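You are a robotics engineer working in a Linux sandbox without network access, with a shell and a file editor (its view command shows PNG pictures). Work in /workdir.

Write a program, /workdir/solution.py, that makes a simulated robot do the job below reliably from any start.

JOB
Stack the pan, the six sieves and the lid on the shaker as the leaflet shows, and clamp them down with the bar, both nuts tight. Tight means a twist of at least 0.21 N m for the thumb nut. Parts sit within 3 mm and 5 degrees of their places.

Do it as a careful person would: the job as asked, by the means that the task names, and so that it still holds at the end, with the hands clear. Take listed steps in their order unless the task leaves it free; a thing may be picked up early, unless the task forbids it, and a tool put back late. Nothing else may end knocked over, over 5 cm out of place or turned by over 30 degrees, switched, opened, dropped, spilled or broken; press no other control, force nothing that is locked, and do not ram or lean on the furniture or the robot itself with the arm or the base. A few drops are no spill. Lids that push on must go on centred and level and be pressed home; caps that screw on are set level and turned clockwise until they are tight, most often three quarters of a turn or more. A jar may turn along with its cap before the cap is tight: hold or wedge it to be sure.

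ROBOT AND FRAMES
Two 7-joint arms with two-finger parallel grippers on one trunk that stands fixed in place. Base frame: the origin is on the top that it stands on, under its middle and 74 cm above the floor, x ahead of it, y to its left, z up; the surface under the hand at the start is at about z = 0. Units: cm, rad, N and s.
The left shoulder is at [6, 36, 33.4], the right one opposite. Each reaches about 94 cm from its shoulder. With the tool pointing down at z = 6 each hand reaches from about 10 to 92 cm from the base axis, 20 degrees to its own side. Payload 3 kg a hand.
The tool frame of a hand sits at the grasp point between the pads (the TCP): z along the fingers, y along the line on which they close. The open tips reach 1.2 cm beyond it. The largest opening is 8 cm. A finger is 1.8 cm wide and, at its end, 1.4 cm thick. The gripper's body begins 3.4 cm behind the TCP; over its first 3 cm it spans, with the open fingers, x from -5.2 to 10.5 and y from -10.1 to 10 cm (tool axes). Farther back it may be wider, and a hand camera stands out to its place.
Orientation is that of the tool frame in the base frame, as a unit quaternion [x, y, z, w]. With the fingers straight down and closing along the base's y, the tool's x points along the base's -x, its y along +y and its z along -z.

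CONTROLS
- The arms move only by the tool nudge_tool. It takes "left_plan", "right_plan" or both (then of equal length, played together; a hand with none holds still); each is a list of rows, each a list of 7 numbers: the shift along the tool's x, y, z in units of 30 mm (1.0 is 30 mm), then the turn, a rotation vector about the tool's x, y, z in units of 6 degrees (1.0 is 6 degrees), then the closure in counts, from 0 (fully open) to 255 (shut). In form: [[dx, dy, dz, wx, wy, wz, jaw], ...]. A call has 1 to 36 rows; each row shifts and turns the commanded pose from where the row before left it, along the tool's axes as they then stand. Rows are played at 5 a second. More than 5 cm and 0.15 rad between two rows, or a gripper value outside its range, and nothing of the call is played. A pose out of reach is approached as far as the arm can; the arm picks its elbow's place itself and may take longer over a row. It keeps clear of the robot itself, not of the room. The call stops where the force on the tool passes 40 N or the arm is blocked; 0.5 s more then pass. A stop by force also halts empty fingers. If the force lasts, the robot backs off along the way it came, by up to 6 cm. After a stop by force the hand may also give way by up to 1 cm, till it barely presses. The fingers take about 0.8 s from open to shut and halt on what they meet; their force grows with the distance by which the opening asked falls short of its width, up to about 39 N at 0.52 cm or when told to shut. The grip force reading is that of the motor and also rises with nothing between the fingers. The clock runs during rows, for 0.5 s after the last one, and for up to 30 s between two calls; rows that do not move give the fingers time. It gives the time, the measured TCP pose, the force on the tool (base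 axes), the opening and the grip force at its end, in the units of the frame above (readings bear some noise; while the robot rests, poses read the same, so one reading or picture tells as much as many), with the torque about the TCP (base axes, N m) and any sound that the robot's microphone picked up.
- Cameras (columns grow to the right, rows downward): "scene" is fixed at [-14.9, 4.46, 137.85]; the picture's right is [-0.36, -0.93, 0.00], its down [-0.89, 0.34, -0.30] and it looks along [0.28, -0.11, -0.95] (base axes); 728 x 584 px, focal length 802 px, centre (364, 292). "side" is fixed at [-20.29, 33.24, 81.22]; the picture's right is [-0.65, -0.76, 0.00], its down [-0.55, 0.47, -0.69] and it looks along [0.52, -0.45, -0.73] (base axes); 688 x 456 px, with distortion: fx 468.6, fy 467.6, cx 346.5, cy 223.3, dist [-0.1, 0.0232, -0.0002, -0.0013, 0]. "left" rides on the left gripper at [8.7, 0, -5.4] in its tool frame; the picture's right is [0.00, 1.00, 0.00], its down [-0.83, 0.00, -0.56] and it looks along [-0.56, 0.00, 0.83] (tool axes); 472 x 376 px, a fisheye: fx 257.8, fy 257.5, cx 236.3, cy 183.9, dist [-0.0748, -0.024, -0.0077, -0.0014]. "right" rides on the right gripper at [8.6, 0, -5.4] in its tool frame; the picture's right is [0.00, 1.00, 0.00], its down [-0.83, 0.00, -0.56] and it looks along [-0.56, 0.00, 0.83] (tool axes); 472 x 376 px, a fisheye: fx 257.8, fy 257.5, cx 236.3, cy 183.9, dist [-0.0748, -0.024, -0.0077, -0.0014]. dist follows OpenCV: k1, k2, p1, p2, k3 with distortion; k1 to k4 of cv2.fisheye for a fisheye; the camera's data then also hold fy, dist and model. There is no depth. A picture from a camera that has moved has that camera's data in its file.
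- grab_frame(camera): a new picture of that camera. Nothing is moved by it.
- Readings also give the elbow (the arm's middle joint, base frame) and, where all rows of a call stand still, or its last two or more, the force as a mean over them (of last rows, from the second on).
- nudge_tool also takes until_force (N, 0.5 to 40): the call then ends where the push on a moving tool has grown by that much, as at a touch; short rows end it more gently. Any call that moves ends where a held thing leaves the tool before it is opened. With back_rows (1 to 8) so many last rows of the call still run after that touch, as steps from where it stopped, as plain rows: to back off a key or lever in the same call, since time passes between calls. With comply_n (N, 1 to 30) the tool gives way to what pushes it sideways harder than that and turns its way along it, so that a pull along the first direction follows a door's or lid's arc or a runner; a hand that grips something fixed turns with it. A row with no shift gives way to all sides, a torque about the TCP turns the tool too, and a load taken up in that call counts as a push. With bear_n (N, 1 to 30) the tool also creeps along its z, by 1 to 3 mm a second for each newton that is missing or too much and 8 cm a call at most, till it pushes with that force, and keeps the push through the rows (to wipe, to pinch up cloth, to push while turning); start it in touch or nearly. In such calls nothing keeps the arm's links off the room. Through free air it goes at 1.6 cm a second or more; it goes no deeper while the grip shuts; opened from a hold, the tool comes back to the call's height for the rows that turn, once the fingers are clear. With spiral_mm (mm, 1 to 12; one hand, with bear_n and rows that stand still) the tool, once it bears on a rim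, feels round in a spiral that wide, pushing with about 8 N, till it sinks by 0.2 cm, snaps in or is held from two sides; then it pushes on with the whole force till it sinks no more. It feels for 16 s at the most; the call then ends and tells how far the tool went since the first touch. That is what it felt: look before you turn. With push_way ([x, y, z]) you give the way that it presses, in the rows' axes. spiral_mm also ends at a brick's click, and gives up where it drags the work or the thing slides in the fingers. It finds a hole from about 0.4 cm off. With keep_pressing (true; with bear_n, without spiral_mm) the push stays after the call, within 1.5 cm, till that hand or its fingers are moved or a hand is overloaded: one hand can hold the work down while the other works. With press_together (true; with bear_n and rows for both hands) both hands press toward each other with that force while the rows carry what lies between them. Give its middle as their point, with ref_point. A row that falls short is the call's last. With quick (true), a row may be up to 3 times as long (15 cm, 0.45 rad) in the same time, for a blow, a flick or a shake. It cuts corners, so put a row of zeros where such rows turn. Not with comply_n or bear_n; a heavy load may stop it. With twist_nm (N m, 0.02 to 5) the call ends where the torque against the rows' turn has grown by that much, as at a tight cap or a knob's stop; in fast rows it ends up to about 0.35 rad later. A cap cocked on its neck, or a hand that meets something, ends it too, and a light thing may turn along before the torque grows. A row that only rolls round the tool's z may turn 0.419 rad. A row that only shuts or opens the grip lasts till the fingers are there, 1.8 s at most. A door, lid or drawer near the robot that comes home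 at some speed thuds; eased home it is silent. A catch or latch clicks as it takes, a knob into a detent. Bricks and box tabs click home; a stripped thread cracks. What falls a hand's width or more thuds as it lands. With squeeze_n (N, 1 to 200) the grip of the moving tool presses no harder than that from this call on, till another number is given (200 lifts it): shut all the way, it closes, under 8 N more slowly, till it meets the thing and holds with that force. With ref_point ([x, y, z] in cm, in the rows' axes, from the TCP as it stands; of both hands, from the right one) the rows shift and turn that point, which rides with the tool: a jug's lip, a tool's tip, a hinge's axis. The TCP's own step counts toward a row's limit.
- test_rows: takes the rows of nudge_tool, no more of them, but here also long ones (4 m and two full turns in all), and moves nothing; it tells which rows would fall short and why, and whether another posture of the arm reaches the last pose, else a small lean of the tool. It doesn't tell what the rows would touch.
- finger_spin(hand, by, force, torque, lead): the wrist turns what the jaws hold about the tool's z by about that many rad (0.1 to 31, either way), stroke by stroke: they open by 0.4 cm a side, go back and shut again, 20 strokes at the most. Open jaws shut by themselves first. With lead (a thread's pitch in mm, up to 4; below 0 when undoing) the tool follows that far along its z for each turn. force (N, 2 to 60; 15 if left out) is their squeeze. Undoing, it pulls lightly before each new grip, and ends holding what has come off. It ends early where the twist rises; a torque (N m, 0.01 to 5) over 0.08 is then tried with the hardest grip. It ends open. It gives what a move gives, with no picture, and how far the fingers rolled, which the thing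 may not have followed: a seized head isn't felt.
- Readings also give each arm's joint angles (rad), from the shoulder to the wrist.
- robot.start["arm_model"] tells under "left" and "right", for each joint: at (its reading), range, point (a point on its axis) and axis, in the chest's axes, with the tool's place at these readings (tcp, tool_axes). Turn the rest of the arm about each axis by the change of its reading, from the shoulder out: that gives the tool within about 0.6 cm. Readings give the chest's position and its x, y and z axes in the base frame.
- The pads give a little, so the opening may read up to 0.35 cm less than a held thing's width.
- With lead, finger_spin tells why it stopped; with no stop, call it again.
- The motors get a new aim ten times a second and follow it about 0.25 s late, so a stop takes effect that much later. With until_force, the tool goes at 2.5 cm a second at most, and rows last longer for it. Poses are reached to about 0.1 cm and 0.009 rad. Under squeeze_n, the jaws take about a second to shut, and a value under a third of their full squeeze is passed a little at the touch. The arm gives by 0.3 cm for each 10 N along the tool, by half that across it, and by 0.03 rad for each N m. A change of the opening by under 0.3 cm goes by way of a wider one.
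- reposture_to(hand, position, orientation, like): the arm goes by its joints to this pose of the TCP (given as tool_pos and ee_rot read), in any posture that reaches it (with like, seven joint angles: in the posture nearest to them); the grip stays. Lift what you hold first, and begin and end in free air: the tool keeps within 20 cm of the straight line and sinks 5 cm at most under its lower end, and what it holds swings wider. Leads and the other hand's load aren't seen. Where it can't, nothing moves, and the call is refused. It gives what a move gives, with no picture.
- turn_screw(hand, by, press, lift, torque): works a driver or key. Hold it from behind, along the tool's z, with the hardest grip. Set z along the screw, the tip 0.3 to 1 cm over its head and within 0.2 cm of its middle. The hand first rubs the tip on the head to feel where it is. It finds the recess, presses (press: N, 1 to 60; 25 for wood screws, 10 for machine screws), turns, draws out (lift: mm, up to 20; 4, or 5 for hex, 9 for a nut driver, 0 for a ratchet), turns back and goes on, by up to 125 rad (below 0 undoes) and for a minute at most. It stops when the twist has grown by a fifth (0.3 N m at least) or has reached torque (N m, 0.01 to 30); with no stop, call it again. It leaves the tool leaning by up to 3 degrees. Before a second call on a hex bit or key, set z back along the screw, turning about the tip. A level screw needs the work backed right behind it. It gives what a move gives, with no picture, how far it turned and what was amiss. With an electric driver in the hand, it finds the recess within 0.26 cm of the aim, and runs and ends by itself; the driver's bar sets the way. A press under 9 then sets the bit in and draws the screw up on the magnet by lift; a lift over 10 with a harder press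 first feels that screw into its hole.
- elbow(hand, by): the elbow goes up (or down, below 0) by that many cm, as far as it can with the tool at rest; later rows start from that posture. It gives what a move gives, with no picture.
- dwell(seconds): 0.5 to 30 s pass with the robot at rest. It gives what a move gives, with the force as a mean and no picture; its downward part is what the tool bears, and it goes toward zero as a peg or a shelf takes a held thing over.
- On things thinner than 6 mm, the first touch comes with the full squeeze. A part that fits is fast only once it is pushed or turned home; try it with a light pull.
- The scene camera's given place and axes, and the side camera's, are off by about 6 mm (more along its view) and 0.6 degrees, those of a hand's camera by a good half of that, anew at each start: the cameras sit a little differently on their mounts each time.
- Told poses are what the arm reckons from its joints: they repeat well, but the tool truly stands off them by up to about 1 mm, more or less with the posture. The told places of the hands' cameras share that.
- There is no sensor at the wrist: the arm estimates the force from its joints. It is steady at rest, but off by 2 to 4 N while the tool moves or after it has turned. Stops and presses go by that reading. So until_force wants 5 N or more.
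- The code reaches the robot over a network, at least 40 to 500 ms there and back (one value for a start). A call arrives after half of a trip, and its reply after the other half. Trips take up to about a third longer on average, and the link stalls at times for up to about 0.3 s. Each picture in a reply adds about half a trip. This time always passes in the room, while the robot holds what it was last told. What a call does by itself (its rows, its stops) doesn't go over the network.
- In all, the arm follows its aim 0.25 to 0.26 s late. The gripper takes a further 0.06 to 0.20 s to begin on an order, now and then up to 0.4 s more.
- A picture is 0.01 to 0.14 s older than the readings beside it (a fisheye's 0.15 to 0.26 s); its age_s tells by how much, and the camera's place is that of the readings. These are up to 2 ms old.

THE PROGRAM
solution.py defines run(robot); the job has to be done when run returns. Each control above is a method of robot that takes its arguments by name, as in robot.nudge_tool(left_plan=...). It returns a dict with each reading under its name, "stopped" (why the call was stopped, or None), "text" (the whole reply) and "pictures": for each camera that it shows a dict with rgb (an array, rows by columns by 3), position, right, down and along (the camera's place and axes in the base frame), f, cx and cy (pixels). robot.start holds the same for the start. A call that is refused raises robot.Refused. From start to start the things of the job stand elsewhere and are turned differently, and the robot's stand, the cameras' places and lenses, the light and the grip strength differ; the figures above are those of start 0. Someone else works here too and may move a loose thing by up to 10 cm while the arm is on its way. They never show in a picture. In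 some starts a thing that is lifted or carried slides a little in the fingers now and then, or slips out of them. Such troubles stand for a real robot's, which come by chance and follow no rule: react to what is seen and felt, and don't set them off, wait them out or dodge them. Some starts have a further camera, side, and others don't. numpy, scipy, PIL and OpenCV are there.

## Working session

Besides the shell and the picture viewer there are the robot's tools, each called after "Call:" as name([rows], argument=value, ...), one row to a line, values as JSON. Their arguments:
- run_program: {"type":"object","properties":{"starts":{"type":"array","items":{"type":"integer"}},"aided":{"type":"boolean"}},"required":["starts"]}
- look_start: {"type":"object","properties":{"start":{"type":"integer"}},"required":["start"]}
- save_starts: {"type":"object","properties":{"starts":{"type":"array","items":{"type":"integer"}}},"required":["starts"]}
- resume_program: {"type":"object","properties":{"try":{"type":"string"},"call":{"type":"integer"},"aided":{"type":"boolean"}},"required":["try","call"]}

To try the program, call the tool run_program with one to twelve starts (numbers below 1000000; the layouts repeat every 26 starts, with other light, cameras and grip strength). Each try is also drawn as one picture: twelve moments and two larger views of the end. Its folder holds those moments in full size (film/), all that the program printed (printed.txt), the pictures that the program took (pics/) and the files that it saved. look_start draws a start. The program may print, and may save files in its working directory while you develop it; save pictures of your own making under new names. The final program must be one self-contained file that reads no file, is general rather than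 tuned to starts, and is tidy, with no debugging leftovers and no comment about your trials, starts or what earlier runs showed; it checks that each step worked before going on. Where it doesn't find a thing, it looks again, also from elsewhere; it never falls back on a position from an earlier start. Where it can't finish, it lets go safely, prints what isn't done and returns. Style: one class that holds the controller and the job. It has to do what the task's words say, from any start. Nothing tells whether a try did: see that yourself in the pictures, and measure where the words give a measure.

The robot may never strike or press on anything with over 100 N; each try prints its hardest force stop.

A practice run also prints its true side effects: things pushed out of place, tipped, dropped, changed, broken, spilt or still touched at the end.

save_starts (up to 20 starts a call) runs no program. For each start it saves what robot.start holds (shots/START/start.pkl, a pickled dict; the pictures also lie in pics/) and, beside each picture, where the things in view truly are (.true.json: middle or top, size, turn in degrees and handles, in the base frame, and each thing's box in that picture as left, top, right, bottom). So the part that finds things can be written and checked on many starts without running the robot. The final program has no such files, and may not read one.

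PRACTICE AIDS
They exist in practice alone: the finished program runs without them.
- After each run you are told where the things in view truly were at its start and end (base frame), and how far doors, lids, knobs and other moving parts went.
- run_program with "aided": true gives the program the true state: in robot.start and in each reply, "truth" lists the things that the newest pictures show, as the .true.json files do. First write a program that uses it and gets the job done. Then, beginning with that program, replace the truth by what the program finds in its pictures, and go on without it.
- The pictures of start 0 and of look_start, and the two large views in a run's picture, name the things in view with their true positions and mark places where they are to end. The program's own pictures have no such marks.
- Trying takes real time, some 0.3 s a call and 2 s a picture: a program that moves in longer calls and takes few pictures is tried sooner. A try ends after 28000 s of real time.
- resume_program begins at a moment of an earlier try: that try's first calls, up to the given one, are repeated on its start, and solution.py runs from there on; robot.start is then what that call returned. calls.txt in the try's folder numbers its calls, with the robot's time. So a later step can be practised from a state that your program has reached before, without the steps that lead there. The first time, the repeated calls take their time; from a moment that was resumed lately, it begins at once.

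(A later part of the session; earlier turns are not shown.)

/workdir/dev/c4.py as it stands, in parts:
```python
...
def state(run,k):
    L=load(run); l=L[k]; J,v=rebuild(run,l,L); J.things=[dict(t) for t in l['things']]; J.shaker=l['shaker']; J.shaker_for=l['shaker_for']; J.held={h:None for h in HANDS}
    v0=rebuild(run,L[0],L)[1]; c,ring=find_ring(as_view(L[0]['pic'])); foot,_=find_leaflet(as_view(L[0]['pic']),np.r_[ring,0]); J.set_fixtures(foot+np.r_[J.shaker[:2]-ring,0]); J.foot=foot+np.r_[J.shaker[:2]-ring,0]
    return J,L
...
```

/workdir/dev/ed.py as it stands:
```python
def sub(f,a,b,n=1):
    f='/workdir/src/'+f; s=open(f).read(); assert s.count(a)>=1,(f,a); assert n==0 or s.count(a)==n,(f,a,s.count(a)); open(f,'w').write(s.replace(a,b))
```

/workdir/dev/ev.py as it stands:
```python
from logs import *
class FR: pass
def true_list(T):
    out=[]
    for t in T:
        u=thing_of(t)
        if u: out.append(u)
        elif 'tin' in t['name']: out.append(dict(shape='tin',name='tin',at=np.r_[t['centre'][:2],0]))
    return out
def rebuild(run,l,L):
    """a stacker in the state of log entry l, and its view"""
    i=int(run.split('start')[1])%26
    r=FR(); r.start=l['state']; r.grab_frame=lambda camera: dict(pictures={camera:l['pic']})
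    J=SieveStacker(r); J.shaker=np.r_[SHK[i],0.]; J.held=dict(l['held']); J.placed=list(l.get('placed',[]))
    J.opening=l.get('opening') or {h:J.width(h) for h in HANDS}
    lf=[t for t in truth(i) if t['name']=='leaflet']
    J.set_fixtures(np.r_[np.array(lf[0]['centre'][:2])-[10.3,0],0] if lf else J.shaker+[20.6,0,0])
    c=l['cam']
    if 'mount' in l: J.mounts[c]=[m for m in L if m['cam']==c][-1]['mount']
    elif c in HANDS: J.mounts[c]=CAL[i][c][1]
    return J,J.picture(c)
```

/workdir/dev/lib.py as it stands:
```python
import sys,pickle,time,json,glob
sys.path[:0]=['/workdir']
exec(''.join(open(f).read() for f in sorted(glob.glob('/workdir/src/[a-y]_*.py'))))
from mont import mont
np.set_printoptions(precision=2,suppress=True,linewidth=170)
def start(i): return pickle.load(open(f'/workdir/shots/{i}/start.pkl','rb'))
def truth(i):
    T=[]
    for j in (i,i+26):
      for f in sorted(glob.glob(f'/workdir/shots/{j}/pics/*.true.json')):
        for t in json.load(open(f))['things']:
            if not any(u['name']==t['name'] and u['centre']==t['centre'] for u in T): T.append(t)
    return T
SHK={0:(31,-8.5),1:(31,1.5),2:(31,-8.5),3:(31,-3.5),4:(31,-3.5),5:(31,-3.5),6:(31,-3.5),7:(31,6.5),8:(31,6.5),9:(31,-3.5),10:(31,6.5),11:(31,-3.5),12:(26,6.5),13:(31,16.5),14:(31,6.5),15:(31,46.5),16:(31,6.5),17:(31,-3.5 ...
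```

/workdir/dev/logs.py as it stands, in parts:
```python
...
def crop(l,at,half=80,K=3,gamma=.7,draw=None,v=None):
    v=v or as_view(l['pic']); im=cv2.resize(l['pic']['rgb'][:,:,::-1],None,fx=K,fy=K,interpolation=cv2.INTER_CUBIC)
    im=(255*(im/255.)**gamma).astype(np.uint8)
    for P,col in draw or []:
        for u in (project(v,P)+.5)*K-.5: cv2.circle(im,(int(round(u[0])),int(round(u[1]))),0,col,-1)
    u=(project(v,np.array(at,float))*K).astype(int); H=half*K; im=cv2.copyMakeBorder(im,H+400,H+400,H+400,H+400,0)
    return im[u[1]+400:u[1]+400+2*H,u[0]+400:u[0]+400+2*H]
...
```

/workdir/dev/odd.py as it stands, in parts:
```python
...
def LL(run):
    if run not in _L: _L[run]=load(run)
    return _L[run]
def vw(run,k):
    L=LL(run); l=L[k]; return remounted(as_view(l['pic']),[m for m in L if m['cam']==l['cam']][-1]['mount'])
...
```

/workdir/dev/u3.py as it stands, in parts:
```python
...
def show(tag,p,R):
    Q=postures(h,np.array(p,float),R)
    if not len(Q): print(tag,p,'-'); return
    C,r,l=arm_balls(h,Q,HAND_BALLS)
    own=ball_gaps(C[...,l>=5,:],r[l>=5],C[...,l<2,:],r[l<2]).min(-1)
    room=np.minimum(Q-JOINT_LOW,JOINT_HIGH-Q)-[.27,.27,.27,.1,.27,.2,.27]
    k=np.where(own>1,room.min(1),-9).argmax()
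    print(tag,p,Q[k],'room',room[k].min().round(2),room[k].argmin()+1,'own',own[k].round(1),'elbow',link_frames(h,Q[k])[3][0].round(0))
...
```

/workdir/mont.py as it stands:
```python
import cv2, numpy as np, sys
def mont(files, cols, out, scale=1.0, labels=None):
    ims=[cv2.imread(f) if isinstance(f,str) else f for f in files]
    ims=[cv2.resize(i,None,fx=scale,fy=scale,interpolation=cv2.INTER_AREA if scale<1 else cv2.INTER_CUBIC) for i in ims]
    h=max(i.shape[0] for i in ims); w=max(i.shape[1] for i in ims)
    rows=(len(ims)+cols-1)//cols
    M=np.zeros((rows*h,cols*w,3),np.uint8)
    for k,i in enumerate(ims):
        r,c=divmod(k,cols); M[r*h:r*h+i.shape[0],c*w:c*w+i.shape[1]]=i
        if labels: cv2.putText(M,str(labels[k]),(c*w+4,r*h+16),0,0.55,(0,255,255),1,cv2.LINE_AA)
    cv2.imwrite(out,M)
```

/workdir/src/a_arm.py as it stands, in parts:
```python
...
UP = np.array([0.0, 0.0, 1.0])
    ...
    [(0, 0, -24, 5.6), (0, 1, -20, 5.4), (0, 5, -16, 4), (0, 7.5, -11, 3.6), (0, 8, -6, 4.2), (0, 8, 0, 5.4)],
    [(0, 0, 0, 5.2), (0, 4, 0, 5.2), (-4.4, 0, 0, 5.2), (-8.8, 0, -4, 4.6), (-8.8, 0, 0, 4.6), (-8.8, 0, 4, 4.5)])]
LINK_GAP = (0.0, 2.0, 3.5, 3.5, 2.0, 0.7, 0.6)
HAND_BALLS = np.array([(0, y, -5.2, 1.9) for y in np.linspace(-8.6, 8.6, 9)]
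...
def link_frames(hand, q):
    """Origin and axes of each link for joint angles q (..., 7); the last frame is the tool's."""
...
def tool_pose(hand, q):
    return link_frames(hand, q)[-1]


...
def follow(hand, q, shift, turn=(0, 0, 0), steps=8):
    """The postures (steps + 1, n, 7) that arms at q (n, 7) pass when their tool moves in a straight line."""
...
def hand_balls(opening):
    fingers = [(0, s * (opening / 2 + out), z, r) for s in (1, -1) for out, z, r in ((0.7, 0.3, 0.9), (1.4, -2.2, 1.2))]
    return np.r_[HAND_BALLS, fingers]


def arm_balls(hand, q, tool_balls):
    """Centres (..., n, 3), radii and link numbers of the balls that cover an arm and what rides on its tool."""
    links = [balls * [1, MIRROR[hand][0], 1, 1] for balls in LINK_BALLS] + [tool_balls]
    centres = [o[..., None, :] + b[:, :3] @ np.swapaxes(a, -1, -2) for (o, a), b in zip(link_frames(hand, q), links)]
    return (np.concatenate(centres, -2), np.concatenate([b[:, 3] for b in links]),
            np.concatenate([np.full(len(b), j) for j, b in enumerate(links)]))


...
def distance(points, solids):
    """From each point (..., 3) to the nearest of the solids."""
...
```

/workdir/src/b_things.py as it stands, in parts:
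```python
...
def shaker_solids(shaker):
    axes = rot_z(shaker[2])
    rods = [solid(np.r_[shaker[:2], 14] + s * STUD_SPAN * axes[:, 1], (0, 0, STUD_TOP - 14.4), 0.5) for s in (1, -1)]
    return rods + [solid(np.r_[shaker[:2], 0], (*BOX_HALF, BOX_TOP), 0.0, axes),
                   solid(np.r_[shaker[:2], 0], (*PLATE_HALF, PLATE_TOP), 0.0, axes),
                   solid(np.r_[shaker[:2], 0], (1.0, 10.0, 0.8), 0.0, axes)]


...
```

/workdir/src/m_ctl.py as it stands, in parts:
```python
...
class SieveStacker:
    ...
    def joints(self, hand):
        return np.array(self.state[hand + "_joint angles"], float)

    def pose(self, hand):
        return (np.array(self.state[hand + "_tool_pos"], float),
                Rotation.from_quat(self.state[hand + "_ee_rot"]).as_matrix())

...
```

Call:
run_program(starts=[3,6], aided=true)

```text
start 3: the program ran to its end; ended at 1190 s after 451 calls; force stops 0; side effects: none; picture: runs/040_start3/film.png
truly, at the start (base frame, cm): catch pan middle [28.7, -29.4, 1.4], turned 22.0 degrees; purple sieve middle [17.2, 9.0, 1.3], turned -44.0 degrees; blue sieve middle [27.0, 31.1, 1.3], turned 97.0 degrees; green sieve middle [44.3, -38.2, 1.3], turned 101.0 degrees; yellow sieve middle [44.6, 9.3, 1.3], turned -92.0 degrees; orange sieve middle [27.8, 21.1, 1.3], turned 76.0 degrees; red sieve middle [45.1, -16.9, 1.3], turned 66.0 degrees; sieve lid middle [17.5, -22.1, 1.6], turned 105.0 degrees; clamp bar middle [41.8, 35.7, 0.6], turned 151.0 degrees; thumb nut middle [18.7, -8.8, 0.9], turned -78.0 degrees; thumb nut middle [43.4, -4.7, 0.9], turned -52.0 degrees; leaflet middle [61.5, -11.2, 13.3], turned -87.0 degrees
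truly, at the end (base frame, cm): catch pan middle [32.9, 12.3, 1.4], turned 174.0 degrees; purple sieve middle [29.0, -23.5, 1.3], turned 84.0 degrees; blue sieve middle [27.0, 31.1, 1.3], turned 97.0 degrees; green sieve middle [44.3, -38.2, 1.3], turned 101.0 degrees; yellow sieve middle [44.6, 9.3, 1.3], turned -92.0 degrees; orange sieve middle [27.8, 21.1, 1.3], turned 76.0 degrees; red sieve middle [45.1, -16.9, 1.3], turned 66.0 degrees; sieve lid middle [41.0, -27.6, 1.6], turned 136.0 degrees; clamp bar middle [41.8, 35.7, 0.6], turned 151.0 degrees; thumb nut middle [37.0, -19.7, 0.9], turned -99.0 degrees; thumb nut middle [43.4, -4.7, 0.9], turned -52.0 degrees; leaflet middle [61.5, -11.2, 13.3], turned -87.0 degrees; bar rest middle [43.0, 20.0, 0.7], turned -90.0 degrees; iron powder tin middle [65.0, -48.5, 4.5], turned -96.0 degrees
=== lid 35
FALLEN False lid [ 17.5 -22.2   1.7] tilt 0 0.63 [] pic 17 TRUE sieve lid [-0.   0.1 -0.1] 0
FLIPPED 55 left 0 {'left': None, 'right': 'upturned lid'}
ASIDE lid 66
FALLEN True upturned lid [ 40.9 -27.8   1.6] tilt 3 0.52 [0.36, 0.34, 0.15, 0.13] pic 24 TRUE sieve lid [ 0.1  0.2 -0. ] 180
ASIDE lid 102
FALLEN False lid [ 41.  -27.7   1.8] tilt 0 0.63 [] pic 29 TRUE sieve lid [ 0.   0.1 -0.2] 0
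=== pan 122
FALLEN False pan [ 28.7 -29.6   1.2] tilt 3 0.52 [] pic 33 TRUE catch pan [0.  0.2 0.2] 0
FLIPPED 141 left 0 {'left': None, 'right': 'upturned pan'}
ASIDE pan 151
STOP stopped in row 2 (right hand): the arm was blocked; the commanded pose is now the measured 162 nudge [32.84, 12.37, 3.68]
STOP stopped (right hand): the arm was blocked; the commanded pose is now the measured one 163 repos [33.22, 13.28, 5.69]
FALLEN True upturned pan [32.3 12.9  1.5] tilt 9 0.49 [0.35, 0.42, 0.2, 0.15] pic 40 TRUE catch pan [ 0.1  0.  -0.1] 180
ASIDE pan 194
FALLEN False pan [33.  12.2  1.3] tilt 2 0.52 [] pic 45 TRUE catch pan [-0.1  0.1  0.1] 0
=== purple 217
FALLEN False sieve [17.2  9.1  1.4] tilt 1 0.51 [] pic 49 TRUE purple sieve [ 0.  -0.1 -0.1] 0
FLIPPED 237 right 0 {'left': 'upturned sieve', 'right': None}
ASIDE purple 247
FALLEN False sieve [ 29.  -23.6   1. ] tilt 2 0.52 [] pic 56 TRUE purple sieve [-0.   0.1  0.3] 180
FALLEN True sieve [30.8 -3.5  5.6] tilt 14 0.36 [0.15, 0.14, 0.1, 0.13] pic 59 TRUE thumb nut [12.6 -1.2 -4.7] 0
NOREACH recover 284
FALLEN True sieve [30.8 -3.5  5.6] tilt 14 0.36 [0.17, 0.11, 0.08, 0.1] pic 63 TRUE thumb nut [12.6 -1.2 -4.7] 0
NOREACH recover 301
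FALLEN True sieve [30.8 -3.5  5.5] tilt 14 0.36 [0.11, 0.14, 0.09, 0.12] pic 67 TRUE thumb nut [12.6 -1.2 -4.6] 0
NOREACH recover 319
FALLEN True sieve [32.2 -3.8  4. ] tilt 24 0.35 [0.15, 0.15, 0.13, 0.1] pic 71 TRUE thumb nut [11.2 -0.9 -3.1] 0
NOREACH recover 337
FALLEN True sieve [30.8 -3.5  5.6] tilt 14 0.37 [0.16, 0.14, 0.1, 0.12] pic 75 TRUE thumb nut [12.6 -1.2 -4.7] 0
NOREACH recover 355
=== nut 355
FALLEN False nut [43.4 -4.7  1. ] tilt 0 0.63 [] pic 79 TRUE thumb nut [ 0.   0.  -0.1] 0
FLIPPED 378 left 0 {'left': None, 'right': 'upturned nut'}
ASIDE nut 388
FALLEN True upturned nut [ 36.9 -19.8   0.9] tilt 1 0.64 [0.07, 0.07, 0.18, 0.41] pic 86 TRUE thumb nut [-0.   0.1  0. ] 180
ASIDE nut 429
FALLEN False nut [ 37.  -19.9   1. ] tilt 1 0.61 [] pic 91 TRUE thumb nut [ 0.   0.2 -0.1] 0
clock 1190 calls 451 pics 91 cpu 307

start 6: the program ran to its end; ended at 1207 s after 449 calls; force stops 0; side effects: none; picture: runs/040_start6/film.png
truly, at the start (base frame, cm): catch pan middle [30.1, -43.3, 1.4], turned -55.0 degrees; purple sieve middle [12.0, 21.1, 1.3], turned -91.0 degrees; blue sieve middle [20.6, 10.7, 1.3], turned -55.0 degrees; green sieve middle [20.3, -20.1, 1.3], turned -9.0 degrees; yellow sieve middle [46.1, 4.1, 1.3], turned -160.0 degrees; orange sieve middle [32.8, 12.7, 1.3], turned 51.0 degrees; red sieve middle [38.0, -23.2, 1.3], turned -70.0 degrees; sieve lid middle [48.9, -37.2, 1.6], turned 28.0 degrees; clamp bar middle [38.9, 29.9, 1.6], turned -25.0 degrees; thumb nut middle [17.0, -2.0, 0.9], turned 25.0 degrees; thumb nut middle [28.0, -27.0, 0.9], turned 144.0 degrees; leaflet middle [61.9, -3.5, 13.3], turned -90.0 degrees; bar rest middle [43.0, 23.3, 0.7], turned -89.0 degrees
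truly, at the end (base frame, cm): catch pan middle [45.1, -31.5, 1.4], turned -5.0 degrees; purple sieve middle [12.0, 21.1, 1.3], turned -91.0 degrees; blue sieve middle [20.6, 10.7, 1.3], turned -55.0 degrees; green sieve middle [20.3, -20.1, 1.3], turned -9.0 degrees; yellow sieve middle [45.1, 4.5, 1.3], turned 10.0 degrees; orange sieve middle [32.8, 12.7, 1.3], turned 51.0 degrees; red sieve middle [38.0, -23.2, 1.3], turned -70.0 degrees; sieve lid middle [45.0, 12.5, 1.6], turned 138.0 degrees; clamp bar middle [38.9, 29.9, 1.6], turned -25.0 degrees; thumb nut middle [45.1, -15.4, 0.9], turned 5.0 degrees; thumb nut middle [28.0, -27.0, 0.9], turned 144.0 degrees; bar rest middle [43.0, 23.3, 0.7], turned -89.0 degrees; leaflet middle [61.9, -3.5, 13.3], turned -90.0 degrees
=== nut 35
FALLEN False nut [ 28.1 -27.    1. ] tilt 3 0.74 [] pic 17 TRUE thumb nut [-0.1  0.  -0.1] 0
FLIPPED 56 right 0 {'left': 'upturned nut', 'right': None}
ASIDE nut 66
FALLEN True upturned nut [ 45.1 -15.3   1. ] tilt 1 0.74 [0.09, 0.07, 0.28, 0.57] pic 25
ASIDE nut 107
FALLEN False nut [ 45.  -15.4   1. ] tilt 1 0.71 [] pic 30 TRUE thumb nut [ 0.1 -0.  -0.1] 0
=== lid 129
FALLEN False lid [ 48.9 -37.1   1.7] tilt 1 0.64 [] pic 34 TRUE sieve lid [ 0.  -0.1 -0.1] 0
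FLIPPED 148 right 0 {'left': 'upturned lid', 'right': None}
ASIDE lid 158
FALLEN True upturned lid [44.9 12.7  1.6] tilt 5 0.58 [0.39, 0.39, 0.19, 0.19] pic 41
ASIDE lid 193
FALLEN False lid [44.9 12.6  1.7] tilt 1 0.67 [] pic 46 TRUE sieve lid [ 0.1 -0.1 -0.1] 0
=== pan 212
FALLEN False pan [ 30.1 -43.1   1.2] tilt 2 0.63 [] pic 50 TRUE catch pan [ 0.  -0.2  0.2] 0
FLIPPED 237 right 0 {'left': 'upturned pan', 'right': None}
ASIDE pan 249
FALLEN True upturned pan [ 45.4 -31.3   1.4] tilt 1 0.57 [0.37, 0.41, 0.16, 0.14] pic 57 TRUE catch pan [ 0.1 -0.1 -0. ] 180
ASIDE pan 286
FALLEN False pan [ 44.9 -31.3   1.4] tilt 1 0.53 [] pic 62 TRUE catch pan [ 0.2 -0.2  0. ] 0
=== yellow 306
FALLEN False sieve [46.1  4.2  1.4] tilt 1 0.67 [] pic 66 TRUE yellow sieve [ 0.  -0.1 -0.1] 0
FLIPPED 326 right -7 {'left': 'upturned sieve', 'right': None}
ASIDE yellow 336
FALLEN False sieve [45.   4.6  0.9] tilt 5 0.52 [] pic 73 TRUE yellow sieve [ 0.1 -0.1  0.4] 180
FALLEN False sieve [44.6 12.6  1.9] tilt 10 0.41 [0.25, 0.31, 0.66, 0.44] pic 76 TRUE sieve lid [ 0.4 -0.1 -0.3] 0
FALLEN True sieve [33.1 -3.6  3.7] tilt 50 0.41 [0.14, 0.18, 0.14, 0.12] pic 79 TRUE yellow sieve [12.   8.1 -2.4] 180
NOREACH recover 377
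FALLEN True sieve [33.  -3.7  3.7] tilt 49 0.42 [0.14, 0.16, 0.14, 0.12] pic 83 TRUE yellow sieve [12.1  8.2 -2.4] 180
NOREACH recover 395
FALLEN True sieve [31.  -3.3  5.1] tilt 19 0.4 [0.14, 0.13, 0.14, 0.16] pic 87 TRUE yellow sieve [14.1  7.8 -3.8] 180
NOREACH recover 413
FALLEN True sieve [30.8 -3.3  5.6] tilt 15 0.41 [0.14, 0.13, 0.12, 0.15] pic 91 TRUE orange sieve [ 2.  16.  -4.3] 0
NOREACH recover 431
FALLEN True sieve [31.  -3.3  5.3] tilt 23 0.41 [0.15, 0.13, 0.12, 0.16] pic 95 TRUE orange sieve [ 1.8 16.  -4. ] 0
NOREACH recover 449
clock 1207 calls 449 pics 95 cpu 314
```

```bash
cd /workdir/runs/040_start3; awk '/FLIPPED 141/{f=1} f{print; n++} n>32{exit}' moves.txt | cut -c1-260; grep -n -B22 "FLIPPED 141" moves.txt | cut -c1-200; sed -n 158,166p calls.txt | cut -c1-400
```

```text
!! FLIPPED 141 left 0 {'left': None, 'right': 'upturned pan'}
!! ASIDE pan 151
152 repos l [46.89, 12.4, 42.13] w 7.72 F [-1.2, -0.7, -3.5] t405 dt2.5 dq0.03  
153 repos l [55.76, 35.97, 48.51] w 7.72 F [1.3, 1.1, -3.4] t408 dt2.3 dq0.03  
154 repos l [19.69, 35.98, 73.34] w 7.72 F [0.1, 0.4, -3.8] t410 dt2.5 dq0.00  
155 repos r [33.49, -1.31, 31.89] w 5.85 F [-0.8, -0.9, 1.1] t413 dt2.6 dq0.03  
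156 repos r [32.98, 12.35, 30.11] w 5.85 F [-2.0, -0.4, 2.6] t415 dt2.6 dq0.10  
REACH set_aside ('right', array([32.99, 12.33,  2.11]), 'lean', None, None, array([ 0.,  0., 28.]), np.float64(2.6)) cpu 0.1
157 PIC 35 right set_aside
   note + [] - ['nut[42.8  6.1]']
LOAD match 0.48 slid [-0.16  0.    0.13] [-0.    1.32  0.  ] TRUE-fit [ 0.03 -0.14  0.08] tilt 179
158 nudge r [33.14, 12.09, 6.69] w 5.85 F [-4.5, -1.1, 2.5] t420 dt4.3  
159 nudge r [33.1, 12.6, 5.74] w 5.85 F [1.2, 0.4, 0.6] t421 dt1.6 stopped in row 4 (right hand): the arm was blocked; the commanded pose is now the measured ['the right wrist leant on something, up to 35 N']
160 nudge r [32.95, 12.39, 3.37] w 5.85 F [1.2, -0.8, -0.4] t426 dt4.5 stopped in row 18 (right hand): the arm was blocked (hand on something outside); the comma ['the right wrist leant on something, up to 19 N']
161 nudge r [32.95, 12.4, 3.38] w 7.64 F [1.2, -1.0, -0.4] t427 dt1.3  ['the right wrist leant on something, up to 4 N']
162 nudge r [32.84, 12.37, 3.68] w 7.64 F [0.4, 0.1, -1.0] t428 dt1.1 stopped in row 2 (right hand): the arm was blocked; the commanded pose is now the measured ['the right wrist leant on something, up to 29 N']
!! STOP stopped in row 2 (right hand): the arm was blocked; the commanded pose is now the measured 162 nudge [32.84, 12.37, 3.68]
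163 repos r [33.22, 13.28, 5.69] w 7.64 F [1.2, -0.3, -1.5] t430 dt1.4 dq0.87 stopped (right hand): the arm was blocked; the commanded pose is now the measured one ['the right wrist leant on something, up to 58 N', 'stopped (right hand): the arm was blocked; t
!! STOP stopped (right hand): the arm was blocked; the commanded pose is now the measured one 163 repos [33.22, 13.28, 5.69]
164 repos r [47.66, -4.92, 46.77] w 7.64 F [1.2, 0.2, -2.0] t432 dt2.5 dq0.03  
165 repos r [19.7, -36.02, 73.31] w 7.64 F [0.3, 0.7, 0.2] t434 dt2.4 dq0.00  
166 PIC 36 scene overviews
   note + ['?[32.6 12.7]'] - []
167 repos r [47.85, -11.69, 49.66] w 7.64 F [0.8, 1.4, -0.2] t440 dt5.5 dq0.02  
168 repos r [32.05, 12.48, 12.99] w 7.64 F [1.3, -0.3, 0.8] t442 dt2.2 dq0.02  
REACH look_at ('right', array([32.06, 12.43, 13.  ]), 'lean', None, None, array([0., 0., 0.]), np.float64(3.5)) cpu 0.1
169 PIC 37 right look_at
   note + [] - []
170 repos r [39.58, 20.52, 20.95] w 7.64 F [0.8, 0.4, -0.6] t448 dt5.7 dq0.03  
171 repos r [31.55, 12.6, 12.97] w 7.64 F [1.0, 0.0, 0.3] t450 dt1.8 dq0.04  
REACH look_at ('right', array([31.57, 12.56, 13.  ]), 'lean', None, None, array([0., 0., 0.]), np.float64(3.2)) cpu 0.1
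172 PIC 38 right look_at
   note + [] - []
216-   note + ['tin[ 64.8 -48.8]'] - []
217-135 nudge l [28.69, -29.7, 9.87] w 7.68 F [0.3, -0.5, -0.3] t370 dt4.5  
218-136 PIC 34 left examine
219-   note + [] - []
220-EXAMINE True pan[ 28.8 -29.5] [ 28.82 -29.49   0.  ] TRUE-fit [-0.12  0.09  0.05] tilt 0
221-137 nudge l [28.81, -29.52, 6.45] w 7.68 F [0.1, 0.4, 0.0] t374 dt3.8  
222-138 nudge l [28.8, -29.49, 2.89] w 7.68 F [1.0, 0.1, 0.1] t376 dt2.5  
223-139 nudge l [28.82, -29.47, 2.87] w 5.81 F [-0.8, -0.5, -0.6] t378 dt1.9  
224-140 nudge l [28.75, -29.42, 9.79] w 5.81 F [-1.2, 0.0, -2.8] t380 dt1.7  
225-141 nudge l [28.64, -29.6, 30.89] w 5.81 F [-1.2, -0.3, -0.2] t382 dt2.3  
226-TAKE pan True
227-142 repos l [30.32, -13.36, 32.08] w 5.81 F [-2.1, 0.4, -2.8] t385 dt2.6 dq0.03  
228-143 repos l [40.02, 2.94, 40.03] w 5.81 F [-0.9, -2.4, -6.3] t388 dt2.5 dq0.03  
229-REACH turn_over ('left', array([40.  ,  2.87, 40.01]), 'lean', None, None, array([0., 0., 0.]), np.float64(2.7)) cpu 0.1
230-144 repos r [32.61, -16.66, 57.27] w 4.52 F [2.0, -0.8, -3.4] t390 dt2.2 dq0.01  
231-145 repos r [40.0, -11.3, 40.01] w 4.52 F [3.1, -1.0, -2.6] t392 dt2.3 dq0.01  
232-146 nudge r [40.0, -11.29, 40.03] w 7.72 F [3.1, -0.4, -2.0] t393 dt1.4  
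233-147 nudge r [39.97, -2.8, 40.0] w 7.72 F [3.1, -0.5, -3.2] t395 dt1.5  
234-148 nudge r [39.97, 0.64, 40.01] w 7.72 F [0.3, -1.4, -0.4] t397 dt2.3  
235-149 nudge r [39.99, 0.66, 40.08] w 5.85 F [0.0, -2.2, 3.2] t399 dt1.9  
236-150 nudge l [40.02, 2.87, 40.01] w 7.72 F [-0.7, -1.1, -5.5] t400 dt1.3  
237-151 nudge r [40.01, -11.29, 40.0] w 5.85 F [0.1, -0.8, -0.3] t403 dt2.4  
238:!! FLIPPED 141 left 0 {'left': None, 'right': 'upturned pan'}
158 419.6 s nudge_tool
159 421.2 s nudge_tool
160 425.7 s nudge_tool
161 427.0 s nudge_tool
162 428.1 s nudge_tool
163 429.5 s reposture_to
164 432.0 s reposture_to
165 434.4 s reposture_to
166 434.8 s grab_frame
```

View /workdir/runs/040_start3/film.png

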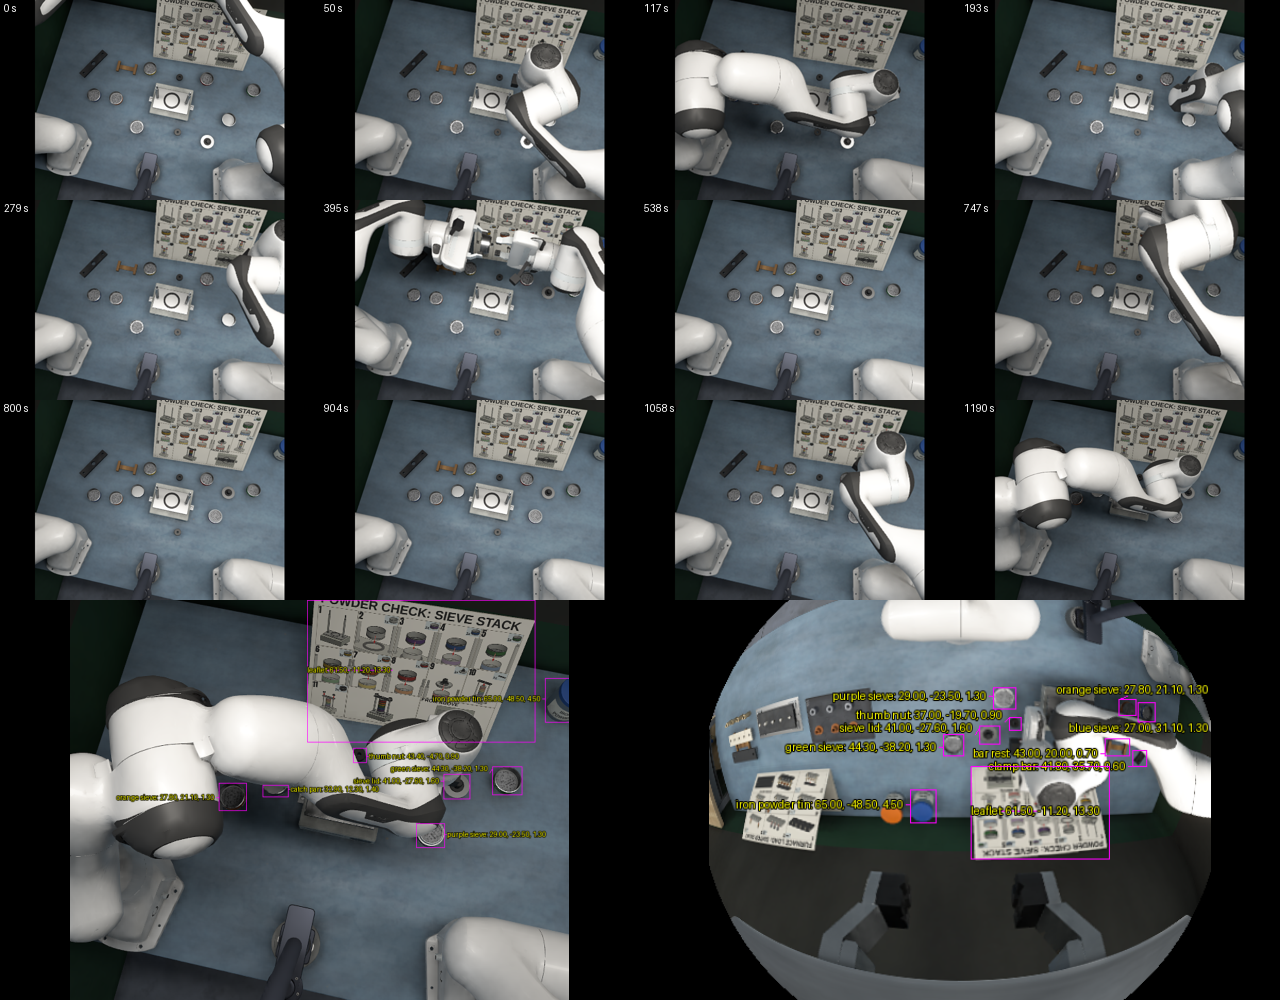

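```bash
cd /workdir; cat > solution.py <<'E'
import numpy as np
def run(robot):
    s=robot.start
    print(s['right_joint angles'],s['right_tool_pos'],s['right_ee_rot'],s['right_elbow'])
    from scipy.spatial.transform import Rotation
    A=Rotation.from_quat(s['right_ee_rot']).as_matrix()
    for k in range(5):
        r=robot.nudge_tool(right_plan=[[0,0,0.5/3,0,0,0,255]]*1,until_force=10)
        print(r['right_joint angles'],r['right_tool_pos'],r['stopped'],[l for l in r['text'].split('\n') if 'leant' in l])
    robot.grab_frame(camera='scene')
    try: robot.grab_frame(camera='side')
    except Exception as e: print(e)
E
cd dev; cat > d9.py <<'E'
from c4 import *
J,L=state('040_start3',35); q=J.joints('right'); print(q,J.shaker,J.pose('right')[0])
P=follow('right',q[None],[0.15,-.25,-28],steps=14)[:,0]
for p in P[-6:]:
    c,r,l=arm_balls('right',p,hand_balls(7.7)); d=distance(c,shaker_solids(J.shaker)[:2])-r; i=d.argmin()
    print(p,tool_pose('right',p)[0],l[i],c[i],r[i],d[i].round(2))
E
python d9.py
```

```text
[ 1.75  0.06 -0.7   2.09  0.04  1.   -1.07] [30.98 -3.65 -0.01] [32.98 12.35 30.11]
[ 1.64  0.41 -0.57  2.2   0.38  0.62 -1.3 ] [33.12 12.16 12.13] 6 [26.51  8.34 21.5 ] 3.0 3.83
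[ 1.62  0.46 -0.54  2.2   0.42  0.58 -1.33] [33.13 12.14 10.13] 5 [26.73  5.99 30.79] 5.2 3.35
[ 1.59  0.5  -0.51  2.19  0.46  0.55 -1.36] [33.14 12.13  8.13] 5 [26.58  6.15 28.79] 5.2 2.02
[ 1.57  0.55 -0.47  2.18  0.5   0.52 -1.38] [33.15 12.11  6.13] 5 [26.44  6.31 26.79] 5.2 1.03
[ 1.54  0.6  -0.44  2.16  0.53  0.48 -1.41] [33.17 12.09  4.13] 5 [26.31  6.46 24.79] 5.2 0.53
[ 1.51  0.64 -0.41  2.15  0.57  0.45 -1.43] [33.18 12.07  2.13] 5 [26.19  6.59 22.79] 5.2 0.59
```

Call:
resume_program(try="040_start3", call=158)

```text
start 3: the program ran to its end; ended at 427 s after 7 calls; force stops 0; side effects: sv pan is still touched; picture: runs/041_start3/film.png
truly, at the start (base frame, cm): catch pan middle [28.7, -29.4, 1.4], turned 22.0 degrees; purple sieve middle [17.2, 9.0, 1.3], turned -44.0 degrees; blue sieve middle [27.0, 31.1, 1.3], turned 97.0 degrees; green sieve middle [44.3, -38.2, 1.3], turned 101.0 degrees; yellow sieve middle [44.6, 9.3, 1.3], turned -92.0 degrees; orange sieve middle [27.8, 21.1, 1.3], turned 76.0 degrees; red sieve middle [45.1, -16.9, 1.3], turned 66.0 degrees; sieve lid middle [17.5, -22.1, 1.6], turned 105.0 degrees; clamp bar middle [41.8, 35.7, 0.6], turned 151.0 degrees; thumb nut middle [18.7, -8.8, 0.9], turned -78.0 degrees; thumb nut middle [43.4, -4.7, 0.9], turned -52.0 degrees; leaflet middle [61.5, -11.2, 13.3], turned -87.0 degrees
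truly, at the end (base frame, cm): catch pan middle [33.0, 12.5, 4.0], turned -22.0 degrees; purple sieve middle [17.2, 9.0, 1.3], turned -44.0 degrees; blue sieve middle [27.0, 31.1, 1.3], turned 97.0 degrees; green sieve middle [44.3, -38.2, 1.3], turned 101.0 degrees; yellow sieve middle [44.6, 9.3, 1.3], turned -92.0 degrees; orange sieve middle [27.8, 21.1, 1.3], turned 76.0 degrees; red sieve middle [45.1, -16.9, 1.3], turned 66.0 degrees; sieve lid middle [41.0, -27.6, 1.6], turned 136.0 degrees; clamp bar middle [41.8, 35.7, 0.6], turned 151.0 degrees; thumb nut middle [18.7, -8.8, 0.9], turned -78.0 degrees; thumb nut middle [43.4, -4.7, 0.9], turned -52.0 degrees; bar rest middle [43.0, 20.0, 0.7], turned -90.0 degrees; leaflet middle [61.5, -11.2, 13.3], turned -87.0 degrees
[1.569, 0.534, -0.48, 2.183, 0.529, 0.524, -1.414] [33.12, 12.1, 6.67] [0.867, -0.499, -0.009, -0.005] [9.82, -13.61, 56.91]
[1.56, 0.546, -0.469, 2.178, 0.536, 0.517, -1.419] [33.13, 12.16, 6.19] None []
[1.555, 0.555, -0.459, 2.173, 0.543, 0.508, -1.424] [33.09, 12.36, 5.86] None ['the right wrist leant on something, up to 13 N']
[1.555, 0.559, -0.457, 2.169, 0.541, 0.508, -1.421] [33.04, 12.45, 5.74] stopped in row 1 (right hand): the arm was blocked; the commanded pose is now the measured one ['the right wrist leant on something, up to 28 N']
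[1.546, 0.569, -0.449, 2.166, 0.548, 0.501, -1.428] [33.04, 12.46, 5.29] None ['the right wrist leant on something, up to 4 N']
[1.539, 0.581, -0.438, 2.162, 0.555, 0.492, -1.431] [33.08, 12.45, 4.77] None ['the right wrist leant on something, up to 7 N']
```

```bash
cd /workdir/dev; cat > d10.py <<'E'
from lib import *
for q in ([1.569, 0.534, -0.48, 2.183, 0.529, 0.524, -1.414],[1.56, 0.546, -0.469, 2.178, 0.536, 0.517, -1.419],[1.555, 0.555, -0.459, 2.173, 0.543, 0.508, -1.424],[1.555, 0.559, -0.457, 2.169, 0.541, 0.508, -1.421],[1.546, 0.569, -0.449, 2.166, 0.548, 0.501, -1.428],[1.539, 0.581, -0.438, 2.162, 0.555, 0.492, -1.431]):
    F=link_frames('right',np.array(q)); tip=np.array([31,2.7,24.])
    c,r,l=arm_balls('right',np.array(q),hand_balls(7.7)); d=distance(c,shaker_solids(np.array([31,-3.5,0]))[:2])-r
    print(F[-1][0],[((tip-o)@a).round(1) for o,a in F[4:]],[d[l==k].min().round(2) for k in (4,5,6)])
E
python d10.py; grep -l "leant" ../runs/*/moves.txt | xargs grep -c leant; grep -h "leant" ../runs/0[23]*/moves.txt | cut -c1-250 | head -20
```

```text
[33.18 12.1   6.7 ] [array([ 0.6, -5.5,  3.4]), array([-1.2, -5.5,  3.2]), array([  6.7,   6.6, -17.5])] [np.float64(8.19), np.float64(1.06), np.float64(3.4)]
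[33.18 12.14  6.19] [array([ 0.3, -5.6,  3. ]), array([-1.2, -5.6,  2.7]), array([  6.7,   6.6, -18. ])] [np.float64(8.12), np.float64(0.85), np.float64(3.44)]
[33.07 12.37  5.85] [array([ 0.1, -5.8,  2.7]), array([-1.2, -5.8,  2.4]), array([  6.9,   6.6, -18.3])] [np.float64(8.26), np.float64(0.87), np.float64(3.64)]
[33.01 12.51  5.75] [array([ 0.1, -6. ,  2.6]), array([-1.2, -6. ,  2.3]), array([  7. ,   6.7, -18.4])] [np.float64(8.36), np.float64(0.94), np.float64(3.79)]
[33.14 12.43  5.31] [array([-0.1, -5.9,  2.2]), array([-1.2, -5.9,  1.8]), array([  6.9,   6.7, -18.9])] [np.float64(8.2), np.float64(0.69), np.float64(3.65)]
[33.04 12.48  4.77] [array([-0.5, -6. ,  1.7]), array([-1.2, -6. ,  1.3]), array([  7. ,   6.7, -19.4])] [np.float64(8.24), np.float64(0.64), np.float64(3.75)]
../runs/037_start66/moves.txt:4
../runs/038_start0/moves.txt:2
../runs/040_start3/moves.txt:5
70 nudge r [15.3, 26.92, 9.24] w 7.7 F [4.9, 2.8, -3.1] t165 dt4.5 stopped in row 1 (right hand): the arm was blocked (hand on something outside); the comman ['the right wrist leant on something, up to 37 N']
71 nudge r [15.2, 26.92, 8.66] w 7.7 F [1.1, -0.4, 1.5] t166 dt1.5  ["right hand out of reach, approached as far as the arm can: row 2 (row 2: the arm would meet the robot's body; short by 0.4 cm and 0.0 rad)", 'the right wrist leant on something, up
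72 nudge r [15.23, 26.9, 8.84] w 7.7 F [-1.1, 1.6, 0.5] t168 dt1.4 stopped in row 1 (right hand): the arm was blocked (hand on something outside); the comman ['the right wrist leant on something, up to 27 N']
73 nudge r [15.17, 26.88, 8.92] w 7.7 F [-0.2, 0.1, 2.0] t169 dt1.3 stopped in row 2 (right hand): the arm was blocked; the commanded pose is now the measured ['the right wrist leant on something, up to 13 N']
124 nudge l [17.53, -30.26, 14.08] w 4.21 F [-0.7, 0.4, -0.4] t260 dt4.6 stopped in row 3 (left hand): the arm was blocked; the commanded pose is now the measured  ["left hand out of reach, approached as far as the arm can: row 2 (row 2: the arm woul
125 nudge l [17.48, -30.15, 17.55] w 4.21 F [-1.9, 0.7, -2.1] t261 dt1.1  ['the left wrist leant on something, up to 9 N']
```

```bash
cd /workdir/dev; python - <<'E'
from ed import sub
sub('a_arm.py','''    [(0, 0, 0, 5.2), (0, 4, 0, 5.2), (-4.4, 0, 0, 5.2), (-8.8, 0, -4, 4.6), (-8.8, 0, 0, 4.6), (-8.8, 0, 4, 4.5)])]
''','''    [(0, -1.3, 0, 5.3), (0, 3.6, 0, 5.2), (-8.8, 0, -4, 4.6), (-8.8, 0, 0, 4.6), (-8.8, 0, 4, 4.5),
     (-4.4, -2.1, -3.6, 3.6), (-4.4, -2.1, 1.8, 3.6), (-4.4, 1.5, -3.6, 3.6), (-4.4, 1.5, 1.8, 3.6)])]
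''')
E
python d10.py | cut -c1-30,100-
cat > d11.py <<'E'
from odd import *
C=[('040_start3',56,'sieve',(29.0,-23.5)),('040_start6',73,'sieve',(45.1,4.5)),('040_start3',40,'pan',(32.4,12.9)),('040_start6',57,'pan',(45.5,-31.4))]
ims=[];lab=[]
for run,k,sh,xy in C:
    for j in range(k-3,k):
        l=LL(run)[j]; v=vw(run,j); t=dict(shape='upturned '+sh,at=np.r_[xy,0],axes=np.eye(3)); c=t['at']+1.3*UP
        d=np.linalg.norm(v['origin']-c); half=int(258*4.2/d)
        ims.append(cv2.resize(crop(l,c,half,6,v=v,draw=[(pts(v,t),(0,0,255))] if j==k-1 else None),(420,420))); lab.append(f'{run} {j}')
mont(ims,3,'/workdir/v/show.png',1,lab)
E
python d11.py
```

```text
[33.18 12.1   6.7 ] [array([ 0.5])] [np.float64(8.19), np.float64(-0.06), np.float64(3.4)]
[33.18 12.14  6.19] [array([ 0. ])] [np.float64(8.12), np.float64(-0.33), np.float64(3.44)]
[33.07 12.37  5.85] [array([ 0.3])] [np.float64(8.26), np.float64(-0.35), np.float64(3.64)]
[33.01 12.51  5.75] [array([ 0.4])] [np.float64(8.36), np.float64(-0.3), np.float64(3.79)]
[33.14 12.43  5.31] [array([-0.9])] [np.float64(8.2), np.float64(-0.58), np.float64(3.65)]
[33.04 12.48  4.77] [array([-0.4])] [np.float64(8.24), np.float64(-0.67), np.float64(3.75)]
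```

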